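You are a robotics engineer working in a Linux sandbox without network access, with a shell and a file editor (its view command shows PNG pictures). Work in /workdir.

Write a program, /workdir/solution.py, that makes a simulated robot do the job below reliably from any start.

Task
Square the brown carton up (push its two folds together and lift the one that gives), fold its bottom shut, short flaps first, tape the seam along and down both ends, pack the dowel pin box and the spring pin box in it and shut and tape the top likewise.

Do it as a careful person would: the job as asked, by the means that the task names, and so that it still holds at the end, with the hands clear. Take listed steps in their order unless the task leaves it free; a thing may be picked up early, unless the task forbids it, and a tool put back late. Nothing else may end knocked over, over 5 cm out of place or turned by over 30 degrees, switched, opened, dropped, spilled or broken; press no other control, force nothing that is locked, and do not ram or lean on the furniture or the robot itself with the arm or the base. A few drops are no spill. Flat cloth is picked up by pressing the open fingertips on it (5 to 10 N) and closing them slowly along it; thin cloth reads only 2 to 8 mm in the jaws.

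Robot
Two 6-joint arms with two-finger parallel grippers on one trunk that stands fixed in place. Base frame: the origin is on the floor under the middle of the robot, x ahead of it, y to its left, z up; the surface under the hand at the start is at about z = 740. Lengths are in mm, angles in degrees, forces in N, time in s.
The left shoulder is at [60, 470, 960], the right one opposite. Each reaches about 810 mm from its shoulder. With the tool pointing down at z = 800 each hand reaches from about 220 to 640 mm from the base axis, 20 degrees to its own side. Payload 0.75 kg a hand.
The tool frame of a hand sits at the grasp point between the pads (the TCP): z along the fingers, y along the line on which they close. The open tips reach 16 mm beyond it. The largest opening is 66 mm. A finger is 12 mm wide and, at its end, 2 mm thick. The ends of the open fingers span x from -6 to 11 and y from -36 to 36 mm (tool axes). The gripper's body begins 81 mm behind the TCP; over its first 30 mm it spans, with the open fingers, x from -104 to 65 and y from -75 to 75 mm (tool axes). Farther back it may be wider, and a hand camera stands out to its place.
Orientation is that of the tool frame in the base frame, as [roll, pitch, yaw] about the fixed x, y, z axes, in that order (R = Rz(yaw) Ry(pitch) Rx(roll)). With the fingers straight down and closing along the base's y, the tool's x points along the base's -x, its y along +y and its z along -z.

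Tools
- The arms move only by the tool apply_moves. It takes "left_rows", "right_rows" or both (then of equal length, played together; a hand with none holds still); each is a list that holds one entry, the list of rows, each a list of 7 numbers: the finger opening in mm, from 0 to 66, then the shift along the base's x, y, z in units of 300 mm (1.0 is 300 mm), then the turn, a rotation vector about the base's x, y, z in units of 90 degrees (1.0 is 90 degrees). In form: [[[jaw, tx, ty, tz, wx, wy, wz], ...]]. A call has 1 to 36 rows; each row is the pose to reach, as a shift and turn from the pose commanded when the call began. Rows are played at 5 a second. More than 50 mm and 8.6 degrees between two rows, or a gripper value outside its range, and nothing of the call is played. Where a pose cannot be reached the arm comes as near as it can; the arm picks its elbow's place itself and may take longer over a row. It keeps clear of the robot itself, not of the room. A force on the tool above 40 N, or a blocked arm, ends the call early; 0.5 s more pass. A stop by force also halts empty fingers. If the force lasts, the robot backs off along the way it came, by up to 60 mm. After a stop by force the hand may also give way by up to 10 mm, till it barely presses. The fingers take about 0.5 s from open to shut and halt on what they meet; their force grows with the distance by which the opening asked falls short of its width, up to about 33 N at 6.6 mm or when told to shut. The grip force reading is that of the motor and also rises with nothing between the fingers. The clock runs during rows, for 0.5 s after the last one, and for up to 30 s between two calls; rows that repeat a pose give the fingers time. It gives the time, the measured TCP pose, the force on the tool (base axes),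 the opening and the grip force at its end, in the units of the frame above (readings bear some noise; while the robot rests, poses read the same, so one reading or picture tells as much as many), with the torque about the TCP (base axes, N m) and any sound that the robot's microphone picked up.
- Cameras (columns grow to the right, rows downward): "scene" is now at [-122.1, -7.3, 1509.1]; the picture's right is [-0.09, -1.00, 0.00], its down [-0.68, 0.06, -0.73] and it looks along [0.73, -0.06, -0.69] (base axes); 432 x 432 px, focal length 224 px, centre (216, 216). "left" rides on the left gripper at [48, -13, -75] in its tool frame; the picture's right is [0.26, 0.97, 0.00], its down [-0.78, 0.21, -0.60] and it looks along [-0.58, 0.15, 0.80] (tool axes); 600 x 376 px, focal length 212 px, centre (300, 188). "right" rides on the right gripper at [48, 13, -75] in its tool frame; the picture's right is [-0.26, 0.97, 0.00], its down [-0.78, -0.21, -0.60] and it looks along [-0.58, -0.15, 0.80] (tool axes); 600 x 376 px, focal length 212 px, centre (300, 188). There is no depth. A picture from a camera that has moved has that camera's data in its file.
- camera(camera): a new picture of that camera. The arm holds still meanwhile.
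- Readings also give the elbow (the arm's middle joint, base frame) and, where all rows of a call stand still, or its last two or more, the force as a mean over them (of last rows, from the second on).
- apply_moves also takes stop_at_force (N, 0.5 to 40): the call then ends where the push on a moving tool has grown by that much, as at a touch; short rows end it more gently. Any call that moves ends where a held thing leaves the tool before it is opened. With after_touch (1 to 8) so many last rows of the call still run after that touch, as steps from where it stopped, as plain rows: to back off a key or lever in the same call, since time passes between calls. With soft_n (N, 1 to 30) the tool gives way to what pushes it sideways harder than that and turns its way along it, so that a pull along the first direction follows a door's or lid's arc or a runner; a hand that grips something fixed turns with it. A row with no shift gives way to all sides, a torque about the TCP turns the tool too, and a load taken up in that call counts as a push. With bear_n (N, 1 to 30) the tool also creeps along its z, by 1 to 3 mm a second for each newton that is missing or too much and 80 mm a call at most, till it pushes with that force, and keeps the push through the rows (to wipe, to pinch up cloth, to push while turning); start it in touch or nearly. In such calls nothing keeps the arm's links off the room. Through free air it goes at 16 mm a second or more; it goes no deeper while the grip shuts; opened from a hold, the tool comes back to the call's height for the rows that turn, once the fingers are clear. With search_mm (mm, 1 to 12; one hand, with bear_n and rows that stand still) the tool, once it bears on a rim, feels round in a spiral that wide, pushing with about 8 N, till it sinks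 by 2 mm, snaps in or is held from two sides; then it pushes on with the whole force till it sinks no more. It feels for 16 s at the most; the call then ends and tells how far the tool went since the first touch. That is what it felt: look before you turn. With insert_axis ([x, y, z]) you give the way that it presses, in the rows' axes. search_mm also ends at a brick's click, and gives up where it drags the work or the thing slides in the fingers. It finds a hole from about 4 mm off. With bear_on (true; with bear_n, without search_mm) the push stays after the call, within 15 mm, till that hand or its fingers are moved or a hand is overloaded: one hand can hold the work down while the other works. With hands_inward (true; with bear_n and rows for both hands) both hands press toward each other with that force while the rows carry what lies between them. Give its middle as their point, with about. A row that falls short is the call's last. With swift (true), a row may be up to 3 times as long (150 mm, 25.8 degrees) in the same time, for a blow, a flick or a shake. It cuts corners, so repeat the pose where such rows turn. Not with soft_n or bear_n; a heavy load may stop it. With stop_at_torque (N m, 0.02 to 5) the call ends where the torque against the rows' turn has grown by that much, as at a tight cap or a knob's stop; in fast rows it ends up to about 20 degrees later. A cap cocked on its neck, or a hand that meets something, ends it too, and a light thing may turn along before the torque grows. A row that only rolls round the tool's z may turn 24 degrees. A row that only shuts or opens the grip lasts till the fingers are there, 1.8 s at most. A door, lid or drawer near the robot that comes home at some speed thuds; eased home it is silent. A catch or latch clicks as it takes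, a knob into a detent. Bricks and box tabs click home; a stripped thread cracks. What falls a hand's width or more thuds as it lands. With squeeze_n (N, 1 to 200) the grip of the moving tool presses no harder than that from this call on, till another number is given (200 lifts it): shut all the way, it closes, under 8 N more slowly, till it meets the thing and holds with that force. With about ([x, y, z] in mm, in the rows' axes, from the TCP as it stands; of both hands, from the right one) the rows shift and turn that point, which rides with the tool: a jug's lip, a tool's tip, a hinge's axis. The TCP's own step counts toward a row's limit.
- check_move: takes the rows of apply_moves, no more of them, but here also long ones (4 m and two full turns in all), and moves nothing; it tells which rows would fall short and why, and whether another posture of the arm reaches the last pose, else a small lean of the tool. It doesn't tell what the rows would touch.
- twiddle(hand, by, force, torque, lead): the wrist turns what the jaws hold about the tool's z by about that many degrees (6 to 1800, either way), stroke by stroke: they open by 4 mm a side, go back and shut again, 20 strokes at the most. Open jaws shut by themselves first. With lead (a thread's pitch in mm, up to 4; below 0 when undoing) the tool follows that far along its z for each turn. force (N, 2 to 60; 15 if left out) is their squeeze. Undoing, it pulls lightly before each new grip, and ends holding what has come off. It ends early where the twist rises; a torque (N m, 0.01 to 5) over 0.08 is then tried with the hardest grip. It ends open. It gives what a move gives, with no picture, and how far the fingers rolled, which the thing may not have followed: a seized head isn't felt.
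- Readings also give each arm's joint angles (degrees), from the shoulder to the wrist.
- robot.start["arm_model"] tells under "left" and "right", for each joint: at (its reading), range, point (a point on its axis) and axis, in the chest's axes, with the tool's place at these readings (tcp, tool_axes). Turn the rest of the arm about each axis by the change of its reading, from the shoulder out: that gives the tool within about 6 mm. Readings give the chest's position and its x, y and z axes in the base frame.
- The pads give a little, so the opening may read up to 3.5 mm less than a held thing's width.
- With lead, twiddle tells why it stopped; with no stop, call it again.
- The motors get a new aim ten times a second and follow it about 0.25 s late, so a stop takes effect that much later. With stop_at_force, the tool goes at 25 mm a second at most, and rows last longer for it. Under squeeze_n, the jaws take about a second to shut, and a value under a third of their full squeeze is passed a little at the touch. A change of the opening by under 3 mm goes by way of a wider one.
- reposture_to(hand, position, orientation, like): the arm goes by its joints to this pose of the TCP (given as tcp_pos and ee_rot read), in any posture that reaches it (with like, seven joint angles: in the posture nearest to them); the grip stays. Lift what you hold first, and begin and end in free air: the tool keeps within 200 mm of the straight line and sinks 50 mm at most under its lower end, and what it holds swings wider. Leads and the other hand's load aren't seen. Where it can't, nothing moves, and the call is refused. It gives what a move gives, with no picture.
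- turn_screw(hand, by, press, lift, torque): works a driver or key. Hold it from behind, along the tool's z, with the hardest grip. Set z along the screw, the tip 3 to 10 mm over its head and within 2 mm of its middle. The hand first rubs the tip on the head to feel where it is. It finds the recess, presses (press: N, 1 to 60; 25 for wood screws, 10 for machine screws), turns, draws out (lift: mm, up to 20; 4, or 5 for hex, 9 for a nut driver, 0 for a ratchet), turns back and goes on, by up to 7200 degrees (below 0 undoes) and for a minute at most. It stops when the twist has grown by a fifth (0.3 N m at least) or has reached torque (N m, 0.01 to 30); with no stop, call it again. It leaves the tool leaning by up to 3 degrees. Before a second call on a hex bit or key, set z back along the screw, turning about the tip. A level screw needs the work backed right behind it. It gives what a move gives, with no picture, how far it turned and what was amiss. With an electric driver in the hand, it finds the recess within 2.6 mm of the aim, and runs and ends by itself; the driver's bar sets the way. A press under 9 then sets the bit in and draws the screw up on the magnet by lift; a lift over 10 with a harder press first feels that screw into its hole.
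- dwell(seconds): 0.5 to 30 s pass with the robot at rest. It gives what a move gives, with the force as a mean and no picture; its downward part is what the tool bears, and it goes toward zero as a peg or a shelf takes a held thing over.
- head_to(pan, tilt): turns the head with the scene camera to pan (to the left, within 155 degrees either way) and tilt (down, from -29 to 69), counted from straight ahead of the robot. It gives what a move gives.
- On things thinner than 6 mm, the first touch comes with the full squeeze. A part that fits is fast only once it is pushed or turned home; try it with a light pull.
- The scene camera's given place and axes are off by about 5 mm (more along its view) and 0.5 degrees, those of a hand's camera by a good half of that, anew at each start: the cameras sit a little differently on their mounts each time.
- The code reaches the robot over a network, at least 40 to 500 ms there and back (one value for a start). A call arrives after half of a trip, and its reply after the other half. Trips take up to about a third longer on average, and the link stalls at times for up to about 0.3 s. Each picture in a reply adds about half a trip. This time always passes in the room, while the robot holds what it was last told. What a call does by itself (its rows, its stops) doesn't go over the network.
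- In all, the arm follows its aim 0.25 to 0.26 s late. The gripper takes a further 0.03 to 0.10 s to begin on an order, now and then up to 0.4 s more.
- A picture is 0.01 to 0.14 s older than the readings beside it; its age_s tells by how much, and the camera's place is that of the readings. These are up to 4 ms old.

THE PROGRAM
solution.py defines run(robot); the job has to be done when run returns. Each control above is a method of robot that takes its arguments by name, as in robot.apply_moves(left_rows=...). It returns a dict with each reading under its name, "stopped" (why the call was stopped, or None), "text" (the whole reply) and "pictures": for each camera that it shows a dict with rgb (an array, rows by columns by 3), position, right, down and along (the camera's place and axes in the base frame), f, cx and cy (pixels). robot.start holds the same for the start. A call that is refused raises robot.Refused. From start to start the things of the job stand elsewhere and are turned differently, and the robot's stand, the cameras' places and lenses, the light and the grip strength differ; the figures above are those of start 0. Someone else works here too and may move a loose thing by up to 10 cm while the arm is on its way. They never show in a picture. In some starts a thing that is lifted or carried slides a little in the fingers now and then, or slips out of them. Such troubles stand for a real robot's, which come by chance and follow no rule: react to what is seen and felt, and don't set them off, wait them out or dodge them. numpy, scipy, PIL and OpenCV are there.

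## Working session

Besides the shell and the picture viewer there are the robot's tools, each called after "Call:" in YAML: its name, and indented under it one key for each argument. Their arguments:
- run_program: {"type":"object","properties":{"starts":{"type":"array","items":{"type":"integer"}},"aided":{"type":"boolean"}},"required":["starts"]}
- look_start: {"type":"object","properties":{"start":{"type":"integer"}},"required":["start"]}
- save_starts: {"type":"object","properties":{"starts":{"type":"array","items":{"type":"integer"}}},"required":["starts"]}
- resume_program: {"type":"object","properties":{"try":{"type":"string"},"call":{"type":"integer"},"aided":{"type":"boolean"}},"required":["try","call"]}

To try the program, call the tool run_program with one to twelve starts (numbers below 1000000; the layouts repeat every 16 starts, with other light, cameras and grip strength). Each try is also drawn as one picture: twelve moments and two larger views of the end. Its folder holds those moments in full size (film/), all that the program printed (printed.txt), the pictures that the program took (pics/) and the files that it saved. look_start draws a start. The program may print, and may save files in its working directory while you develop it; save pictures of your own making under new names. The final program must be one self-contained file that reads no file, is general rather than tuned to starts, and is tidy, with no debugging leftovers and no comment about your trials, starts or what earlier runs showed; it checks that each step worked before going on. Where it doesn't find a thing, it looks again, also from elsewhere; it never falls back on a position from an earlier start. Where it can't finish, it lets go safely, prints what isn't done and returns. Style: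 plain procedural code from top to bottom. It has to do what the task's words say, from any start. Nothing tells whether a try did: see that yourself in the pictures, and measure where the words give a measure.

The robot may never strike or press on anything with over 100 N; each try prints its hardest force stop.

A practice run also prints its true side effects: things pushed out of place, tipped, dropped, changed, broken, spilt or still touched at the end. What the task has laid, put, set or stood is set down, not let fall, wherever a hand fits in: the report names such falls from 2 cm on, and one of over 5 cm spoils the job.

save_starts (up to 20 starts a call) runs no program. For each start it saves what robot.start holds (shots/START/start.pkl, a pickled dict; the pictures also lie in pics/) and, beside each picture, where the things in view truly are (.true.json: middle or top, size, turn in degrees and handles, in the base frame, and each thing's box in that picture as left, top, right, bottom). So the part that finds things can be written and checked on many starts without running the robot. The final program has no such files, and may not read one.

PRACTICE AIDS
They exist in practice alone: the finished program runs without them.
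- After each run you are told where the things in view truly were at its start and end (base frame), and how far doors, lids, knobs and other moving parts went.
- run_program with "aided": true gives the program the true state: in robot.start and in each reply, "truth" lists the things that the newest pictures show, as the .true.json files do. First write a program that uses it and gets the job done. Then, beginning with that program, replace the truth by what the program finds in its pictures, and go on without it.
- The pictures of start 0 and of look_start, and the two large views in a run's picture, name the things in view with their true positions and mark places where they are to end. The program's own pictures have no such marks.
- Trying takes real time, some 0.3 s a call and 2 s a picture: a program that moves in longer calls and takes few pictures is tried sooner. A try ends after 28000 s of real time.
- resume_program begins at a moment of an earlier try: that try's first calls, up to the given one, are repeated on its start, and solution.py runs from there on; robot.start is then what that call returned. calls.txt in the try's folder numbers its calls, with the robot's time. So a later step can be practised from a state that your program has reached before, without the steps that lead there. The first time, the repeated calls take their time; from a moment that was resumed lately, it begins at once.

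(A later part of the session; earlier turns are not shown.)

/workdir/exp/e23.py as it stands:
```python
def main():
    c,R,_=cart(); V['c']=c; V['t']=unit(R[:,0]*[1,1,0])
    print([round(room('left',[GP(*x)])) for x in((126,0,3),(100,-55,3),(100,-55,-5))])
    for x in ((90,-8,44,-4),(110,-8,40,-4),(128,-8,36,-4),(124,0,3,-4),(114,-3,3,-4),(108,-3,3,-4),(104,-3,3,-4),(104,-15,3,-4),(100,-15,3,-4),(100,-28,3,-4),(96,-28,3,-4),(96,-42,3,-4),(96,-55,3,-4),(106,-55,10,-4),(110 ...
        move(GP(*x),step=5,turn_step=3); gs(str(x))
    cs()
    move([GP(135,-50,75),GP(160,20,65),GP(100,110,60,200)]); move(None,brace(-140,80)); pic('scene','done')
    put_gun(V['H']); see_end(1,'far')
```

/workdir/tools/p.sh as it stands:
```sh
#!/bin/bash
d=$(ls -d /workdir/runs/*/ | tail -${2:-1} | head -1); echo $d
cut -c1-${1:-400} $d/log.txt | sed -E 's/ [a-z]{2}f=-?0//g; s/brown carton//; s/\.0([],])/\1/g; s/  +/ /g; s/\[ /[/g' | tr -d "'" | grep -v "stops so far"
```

Call:
run_program:
  starts: [0]
  aided: true

```text
start 0: the program ran to its end; ended at 86 s after 53 calls; force stops 1, the hardest at 40 N; side effects: none; picture: runs/063_start0/film.png
truly, at the start (base frame, mm): dowel pin box middle [597.0, 88.0, 757.0], turned 96.0 degrees; brown carton inside top [357.0, -32.0, 813.0], turned -101.0 degrees; spring pin box middle [580.0, -133.0, 757.0], turned 153.0 degrees; brown carton back wall middle [374.0, -177.0, 751.0], turned to 178.0 degrees (shut 90.0, open 0.0); brown carton back top flap middle [459.0, -194.0, 751.0], turned to 0.0 degrees (shut 90.0, open 0.0); brown carton back bottom flap middle [289.0, -161.0, 751.0], turned to 0.0 degrees (shut 90.0, open 0.0); red tape gun middle [415.0, 239.0, 769.0], turned 2.0 degrees; brown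 carton left bottom flap middle [326.0, 5.0, 748.0], turned to 0.0 degrees (shut 90.0, open 0.0); brown carton left wall middle [407.0, -10.0, 748.0], turned to 2.0 degrees (shut 90.0, open 0.0); brown carton front bottom flap middle [316.0, -24.0, 742.0], turned to 0.0 degrees (shut 90.0, open 0.0); brown carton front top flap middle [486.0, -56.0, 742.0], turned to 0.0 degrees (shut 90.0, open 0.0); brown carton left top flap middle [487.0, -26.0, 748.0], turned to 0.0 degrees (shut 90.0, open 0.0)
truly, at the end (base frame, mm): brown carton middle [347.0, -53.0, 742.0], turned -89.0 degrees; dowel pin box middle [597.0, 88.0, 757.0], turned 96.0 degrees; brown carton inside top [303.0, -54.0, 813.0], turned -89.0 degrees; spring pin box middle [580.0, -133.0, 757.0], turned 153.0 degrees; brown carton back top flap middle [433.0, -48.0, 885.0], turned to 0.0 degrees (shut 90.0, open 0.0); brown carton back wall middle [347.0, -50.0, 885.0], turned to 88.8 degrees (shut 90.0, open 0.0); brown carton back bottom flap middle [261.0, -52.0, 885.0], turned to 0.0 degrees (shut 90.0, open 0.0); brown carton left top flap middle [427.0, 53.0, 814.0], turned to 0.0 degrees (shut 90.0, open 0.0); brown carton right bottom flap middle [267.0, -155.0, 814.0], turned to -0.0 degrees (shut 90.0, open 0.0); brown carton left wall middle [345.0, 51.0, 814.0], turned to 91.2 degrees (shut 90.0, open 0.0); red tape gun middle [415.0, 239.0, 769.0], turned 2.0 degrees; brown carton front top flap middle [433.0, -51.0, 742.0], turned to 0.0 degrees (shut 90.0, open 0.0)
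truly, parts that move: brown carton back wall turns from 90 (shut) to 0 (open) degrees: 178 at the start, 45 to 178 on the way, 88.8 at the end; brown carton back top flap turns from 90 (shut) to 0 (open) degrees: 0 at the start, 0 to 0 on the way, 0 at the end; brown carton back bottom flap turns from 90 (shut) to 0 (open) degrees: 0 at the start, 0 to 0 on the way, 0 at the end; brown carton left bottom flap turns from 90 (shut) to 0 (open) degrees: 0 at the start, 0 to 0 on the way, 0 at the end; brown carton left wall turns from 90 (shut) to 0 (open) degrees: 2 at the start, 2 to 135 on the way, 91.2 at the end; brown carton front bottom flap turns from 90 (shut) to 0 (open) degrees: 0 at the start, 0 to 0.1 on the way, 0.1 at the end; brown carton front top flap turns from 90 (shut) to 0 (open) degrees: 0 at the start, 0 to 0 on the way, 0 at the end; brown carton left top flap turns from 90 (shut) to 0 (open) degrees: 0 at the start, 0 to 0 on the way, 0 at the end
```

```bash
cd /workdir && tools/p.sh | tr '\n' ' ' | sed 's/\[\([0-9]\)/\n[\1/g'
```

```text
/workdir/runs/063_start0/ 
[13] press: R (390,-107,770) d(2,2,4) F(-9,-12,16) 
[14] slid 11: R (350,-127,770) d(5,4,4) F(10,11,2) (348,-128,750) -2.0 {left: np.float64(740.9895403056582), right: np.float64(740.7075838817852)} 
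[31] push: L (357,55,754) d(3,2,0) F(-4,22,5) R (344,-308,761) d(3,0,3) F(-3,-20,0) 
[32] arc 9 wall 8.4: L (357,55,754) d(3,2,0) F(-3,21,4) R (343,-306,776) d(2,0,1) F(8,-16,-8)   
[33] arc 16 wall 15.3: L (357,55,754) d(3,2,1) F(-3,20,4) R (342,-303,793) d(0,0,1) F(6,-15,-6)   
[34] arc 25 wall 25.1: L (358,54,755) d(4,1,1) F(-2,15,3) R (343,-294,816) d(1,1,3) F(-3,-15,-4)   
[35] arc 35 wall 34.7: L (357,54,754) d(3,2,1) F(-6,14,3) R (344,-282,837) d(2,1,3) F(-3,-9,-5)   
[36] arc 47 wall 47.1: L (351,56,756) d(-3,1,-2) F(4,-1,-2) R (342,-262,859) d(0,2,3) F(-1,-5,-6)   
[37] arc 60 wall 62.5: L (354,56,762) d(0,0,1) F(3,2,3) R (343,-236,879) d(0,3,5) F(-3,-5,-3)   
[38] arc 75 wall 79.3: L (353,58,767) d(-1,-1,2) F(3,-2,1) R (345,-202,893) d(0,4,6) F(-6,-9,6)   
[39] arc 90 wall 93.8: L (352,59,766) d(-2,0,1) F(2,-3,1) R (346,-165,899) d(0,4,7) F(-8,-7,7)   
[40] arc 105 wall 108.2: L (356,63,765) d(2,4,0) F(-1,7,3) R (351,-130,897) d(4,2,8) F(-6,-13,10)   
[42] left off 105.7: L (356,125,833) d(0,1,-1) F(9,-6,-7) R (349,-126,896) d(2,6,7) F(-5,-2,11) 
[43] arc 115 wall 115.8: R (346,-102,888) d(-2,6,7) F(-6,-4,9)   
[44] arc 125 wall 131.5: R (345,-84,869) d(-4,3,0) F(-6,-8,5)   
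[45] arc 135 wall 135.0: R (358,-73,863) d(8,-6,9) F(-8,-24,16)    
[46] STOP stopped in row 2 (right hand): the force on the tool passed its limit at 40 N (the reading 
[46] arc 139 wall 135.0: R (364,-69,863) d(0,0,0) F(0,-2,4)   135.0 108.62600324182188 
[48] arc 125 wall 125.5: R (350,-82,878) d(1,5,9) F(9,9,0) 
[49] arc 110 wall 110.2: R (348,-116,894) d(1,3,9) F(9,8,-1) 
[50] arc 95 wall 95.9: R (349,-152,901) d(2,4,9) F(10,7,-4)  C(347,-51,814) a(-3,100,0) c(100,3,0) th91   ape gun:(415,239,769) yaw2 tilt0 
```

```bash
cd /workdir
for r in 028 029 030; do cut -c1-170 runs/${r}_start0/log.txt | grep -v note | tr '\n' ' ' | sed 's/\[\([0-9]\)/\n[\1/g; s/  */ /g' | cut -c1-220 | head -12; echo; done
```

```text
 C(356,-37,861) a(10,99,0) c(0,0,-100) th96 37.915987132548246 41.62881194905823 
[78] : L (374,62,923) d(0,-1,8) F(-7,9,3) R (351,-135,923) d(-2,5,8) F(-6,-4,3) C(356,-34,861) a(10,99,0) c(0,0,-100) th91 lb=77 rb=86 
[79] : L (374,64,901) d(-1,-5,8) F(-5,5,2) R (351,-141,901) d(-2,5,8) F(-6,-3,4) C(356,-34,861) a(10,100,0) c(0,0,-100) th91 lb=109 rb=128 
[80] 45: L (374,58,900) d(1,0,6) F(-9,13,1) R (353,-132,899) d(-1,2,6) F(-9,-7,1) C(357,-34,861) a(8,100,0) c(0,0,-100) th91 lb=118 rb=136 0.6 
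[81] 32: L (373,56,899) d(0,1,4) F(-5,6,2) o33.1 R (353,-130,899) d(-1,2,5) F(-9,-8,1) C(356,-38,861) a(8,100,0) c(0,0,-100) th90 lb=126 rb=136 2.5 
[82] STOP stopped in row 3 (right hand): the held thing left the tool; the commanded pose is now the 
[82] 24: L (372,58,899) d(0,0,0) F(-6,6,0) o27.2 R (352,-132,898) d(0,0,0) F(2,3,3) o27.9 C(354,-40,861) a(8,100,0) c(0,0,-100) th89 lb=134 rb=142 1.5 
[83] STOP stopped in row 2 (right hand): the held thing left the tool; the commanded pose is now the 
[83] 18: L (376,62,899) d(0,0,0) F(-3,3,2) o21.6 R (354,-136,899) d(0,0,0) F(1,2,3) o20.7 C(357,-41,861) a(9,100,0) c(0,0,-100) th90 lb=146 rb=150 1.5 
[84] STOP stopped in row 2 (left hand): the held thing left the tool; the commanded pose is now the 
[84] 14: L (377,62,898) d(0,0,0) F(3,-4,3) o17.6 R (355,-138,899) d(0,0,0) F(2,2,0) C(358,-41,862) a(9,100,0) c(0,0,-100) th90 lb=152 rb=159 0.7 C(357,-44,861) a(9,100,0) c(0,0,-100) th90 lb=84 rb=89 


[98] (58, -8, 25): L (273,-30,982) d(0,-2,1) F(-6,11,-1) R (445,-59,984) d(4,0,2) F(9,6,-1) C(356,-43,861) a(8,100,0) c(0,0,-100) th90 lb=84 rb=89 
[99] (54, 5, 25): L (281,-33,979) d(-4,-4,1) F(-8,11,0) R (437,-61,980) d(8,-3,3) F(22,11,3) C(356,-44,861) a(8,100,0) c(0,0,-100) th89 bb=8 fb=8 lb=84 rb=89 
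[100] (51, 20, 25): L (288,-35,975) d(-10,-5,3) F(-10,11,0) R (429,-63,978) d(13,-6,6) F(23,9,4) C(356,-44,861) a(8,100,0) c(0,0,-100) th89 bb=17 fb=17 lb=84 rb=89 
[101] (49, 32, 24): L (297,-36,970) d(-9,-6,4) F(-11,10,2) R (420,-61,974) d(12,-4,8) F(21,8,4) C(356,-44,861) a(8,100,0) c(0,0,-100) th89 bb=29 fb=27 lb=85 rb=89 
[102] (47, 45, 22): L (306,-36,963) d(-8,-5,5) F(-12,10,1) R (409,-60,968) d(9,-4,10) F(20,11,4) C(356,-43,861) a(8,100,0) c(0,0,-100) th90 bb=42 fb=39 lb=86 rb=89 
[103] (45, 70, 20): L (321,-36,947) d(-3,-4,7) F(-9,7,4) R (398,-57,953) d(8,-2,13) F(14,6,6) C(357,-42,861) a(8,100,0) c(0,0,-100) th90 bb=64 fb=61 lb=88 rb=89 
[104] (44, 90, 20): L (326,-33,934) d(0,-1,10) F(1,-7,10) R (393,-56,937) d(5,-1,12) F(3,0,10) C(357,-40,861) a(8,100,0) c(0,0,-100) th89 bb=84 fb=76 lb=89 rb=89 
[105] (44, 100, 20): L (328,-32,925) d(3,-1,8) F(1,-3,9) R (393,-54,932) d(4,1,15) F(3,-2,14) C(357,-39,861) a(8,100,0) c(0,0,-100) th89 bb=90 fb=87 lb=90 rb=90 C(357,-38,861) a(8,100,0) c(0,0,-100) th89 bb=90 fb=89 lb=9
```

```bash
cd /workdir && for r in 048 049 052; do echo "--$r"; cut -c1-170 runs/${r}_start0/log.txt | grep -v "stops so" | sed 's/ gz(.*//; s/ o2[0-9.]* / /; s/roller//; s/felt//' | tr '\n' ' ' | sed 's/\[\([0-9]\)/\n[\1/g; s/  */ /g' | cut -c1-150 | head -26; echo; done; cat exp/e23.py | sed -n 4p | cut -c250-
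```

```text
--048

[156] wait (-120,59,109) s-123 l58 z109 al60 1 28.57827259578628 (67,6,120,-20,34,41) [-0.7 -0.6 -0.4] -1 26.692297002268106 (67,6,120,-20,34,-139) 
[0.7 0.6 0.4] -1 18.65986736215588 (38,49,57,59,83,-15) [-0.8 -0.6 0. ] 
[159] hold: R (384,7,930) d(-3,5,14) F(4,6,11) C(342,-38,861) a(75,66,0) c(0,0,-100) th89 bb=87 bt=5 fb=90 lb=90 rb=90 
[160] near (-136,1,-57) s-132 l7 z-61 al91 
[162] (-115, -55, 90) (-119,1,-56) s-116 l8 z-60 al91 
[163] (-105, -55, 90) (-117,3,-55) s-116 l4 z-59 al89 
[164] (-95, -55, 90) (-112,3,-54) s-117 l9 z-60 al87 
[165] (-85, -55, 90) (-108,3,-54) s-115 l10 z-59 al85 note ['heard: rip'] 
[166] (-85, -35, 88) (-106,4,-34) s-115 l9 z-39 al83 note ['heard: rip'] 
[167] (-85, -15, 85) (-106,5,-15) s-115 l9 z-18 al80 
[168] (-92, -3, 82) (-106,4,-4) s-118 l8 z-7 al77 
[169] (-97, 8, 80) (-99,1,9) s-109 l3 z7 al77 
[170] (-88, 4, 78) (-99,3,8) s-109 l5 z6 al74 note ['heard: rip'] 
[171] (-75, -6, 75) (-98,4,6) s-111 l6 z6 al68 note ['heard: rip'] 
[172] (-45, -8, 70) (-55,-3,10) s-73 l2 z13 al63 note ['heard: rip, rip'] 
[173] (-10, -8, 62) (-20,0,10) s-34 l1 z14 al55 C(346,-37,861) a(75,67,0) c(0,0,-100) th91 bb=88 bt=4 fb=90 ft=-2 rb=90 

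--049
 C(346,-37,861) a(75,66,0) c(0,0,-100) th91 bb=88 bt=4 fb=90 rb=90 note ['heard: rip'] 
[176] (20, -8, 55) (3,-1,8) s-7 l2 z14 al47 note ['heard: rip, rip'] 
[177] (60, -8, 48) (49,-5,6) s39 l2 z13 al41 C(345,-36,861) a(74,67,0) c(0,0,-100) th91 bb=88 bt=2 fb=90 rb=90 
[183] brace: R (256,-108,905) d(-1,2,1) F(-7,-12,-2) C(348,-36,861) a(73,68,0) c(0,0,-100) th91 bb=88 bt=2 fb=90 rb=90 note ['heard: rip'] 
[185] (95, -6, 42) (86,-1,4) s76 l4 z13 al36 
[186] (118, 0, 35) (113,1,3) s111 l7 z4 al34 
[187] (130, -2, 30) (125,3,-1) s124 l8 z-2 al30 
[188] (115, -12, 28) (114,2,-13) s116 l8 z-16 al29 note ['heard: snap, rip'] 
[189] (95, -14, 26) (101,-1,-18) s117 l28 z-36 al34 
[190] (85, -18, 25) (94,-1,-23) s117 l40 z-46 al35 C(348,-34,861) a(70,71,0) c(0,0,-100) th91 bb=88 fb=90 rb=90 
[191] (80, -28, 25) (90,-3,-31) s117 l46 z-55 al36 C(348,-34,861) a(70,71,0) c(0,0,-100) th91 bb=88 fb=90 rb=90 
[192] (80, -42, 25) (90,-3,-45) s116 l47 z-70 al35 C(347,-34,863) a(70,71,-1) c(-1,-1,-100) th91 bb=88 fb=90 rb=90 
[193] (80, -58, 25) (88,-2,-65) s115 l47 z-89 al35 C(346,-34,866) a(71,71,-5) c(-3,-4,-100) th91 bb=88 fb=90 rb=90 note ['heard: snap'] 
[194] (85, -58, 35) (86,-1,-62) s117 l49 z-83 al45 C(346,-32,861) a(71,71,0) c(0,0,-100) th91 bb=88 fb=90 rb=90 
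[195] (90, -58, 50) (96,-4,-56) s132 l46 z-68 al60 C(346,-32,861) a(70,71,0) c(0,0,-100) th91 bb=88 fb=90 rb=90 
[196] (95, -58, 62) (104,-5,-54) s143 l47 z-59 al72 C(346,-32,861) a(70,71,0) c(0,0,-100) th91 bb=88 fb=90 rb=90 
[197] (100, -58, 75) (111,-6,-49) s152 l44 z-46 al86 C(346,-32,861) a(70,71,0) c(0,0,-100) th91 bb=88 fb=90 rb=90 
[198] (135, -50, 75) (132,-5,-50) s167 l38 z-49 al83 C(346,-32,861) a(71,71,0) c(0,0,-100) th91 bb=88 fb=90 rb=90 
[199] (160, 20, 65) (156,-3,21) s186 l39 z18 al72 ape gun:(429,229,847) yaw-4 tilt21 
[207] put: L (379,216,771) d(6,-3,5) F(-6,5,3) o21.9 ape gun:(429,229,776) yaw-1 tilt4 ape gun:(427,225,769) yaw-1 tilt0 

--052

[16, 12, 6] note ['heard: rip'] 
[185] (90, -8, 44, -4) (83,-8,5) s72 l1 z14 al37 note ['heard: rip'] 
[186] (110, -8, 40, -4) (102,-7,3) s91 l3 z14 al33 
[187] (128, -8, 36, -4) (127,-3,-8) s129 l4 z-10 al37 
[188] (124, 0, 3, -4) (120,-3,0) s119 l6 z1 al3 
[189] (114, -3, 3, -4) (116,-4,-2) s115 l6 z-3 al3 note ['heard: rip'] 
[190] (108, -3, 3, -4) (115,-5,-1) s115 l6 z-3 al4 
[191] (104, -3, 3, -4) (115,-6,0) s115 l8 z-1 al3 
[192] (104, -15, 3, -4) (116,-7,-12) s116 l8 z-17 al4 
[193] (100, -15, 3, -4) (115,-7,-14) s115 l6 z-16 al4 note ['heard: rip'] 
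[194] (100, -28, 3, -4) (115,-7,-23) s115 l6 z-27 al4 
[195] (96, -28, 3, -4) (115,-8,-25) s115 l7 z-31 al5 note ['heard: rip'] 
[196] (96, -42, 3, -4) (114,-9,-38) s115 l10 z-47 al5 
[197] (96, -55, 3, -4) (112,-9,-61) s114 l13 z-74 al7 
[198] (106, -55, 10, -4) (110,-5,-65) s115 l16 z-75 al13 
[199] (110, -55, 55, -4) (110,-7,-55) s125 l20 z-62 al58 
[200] (108, -55, 65, -4) (116,-9,-50) s134 l14 z-55 al69 
[201] (106, -55, 78, -4) (120,-13,-39) s139 l9 z-40 al83 C(348,-34,861) a(71,71,0) c(0,0,-100) th91 bb=88 fb=90 lb=90 rb=90 note ['heard: snap'] ape g
[207] put: L (376,216,769) d(3,-4,3) F(-8,7,2) o22.0 ape gun:(424,229,774) yaw-1 tilt4 ape gun:(421,226,769) yaw-1 tilt0 

106,-55,78,-4)):
```

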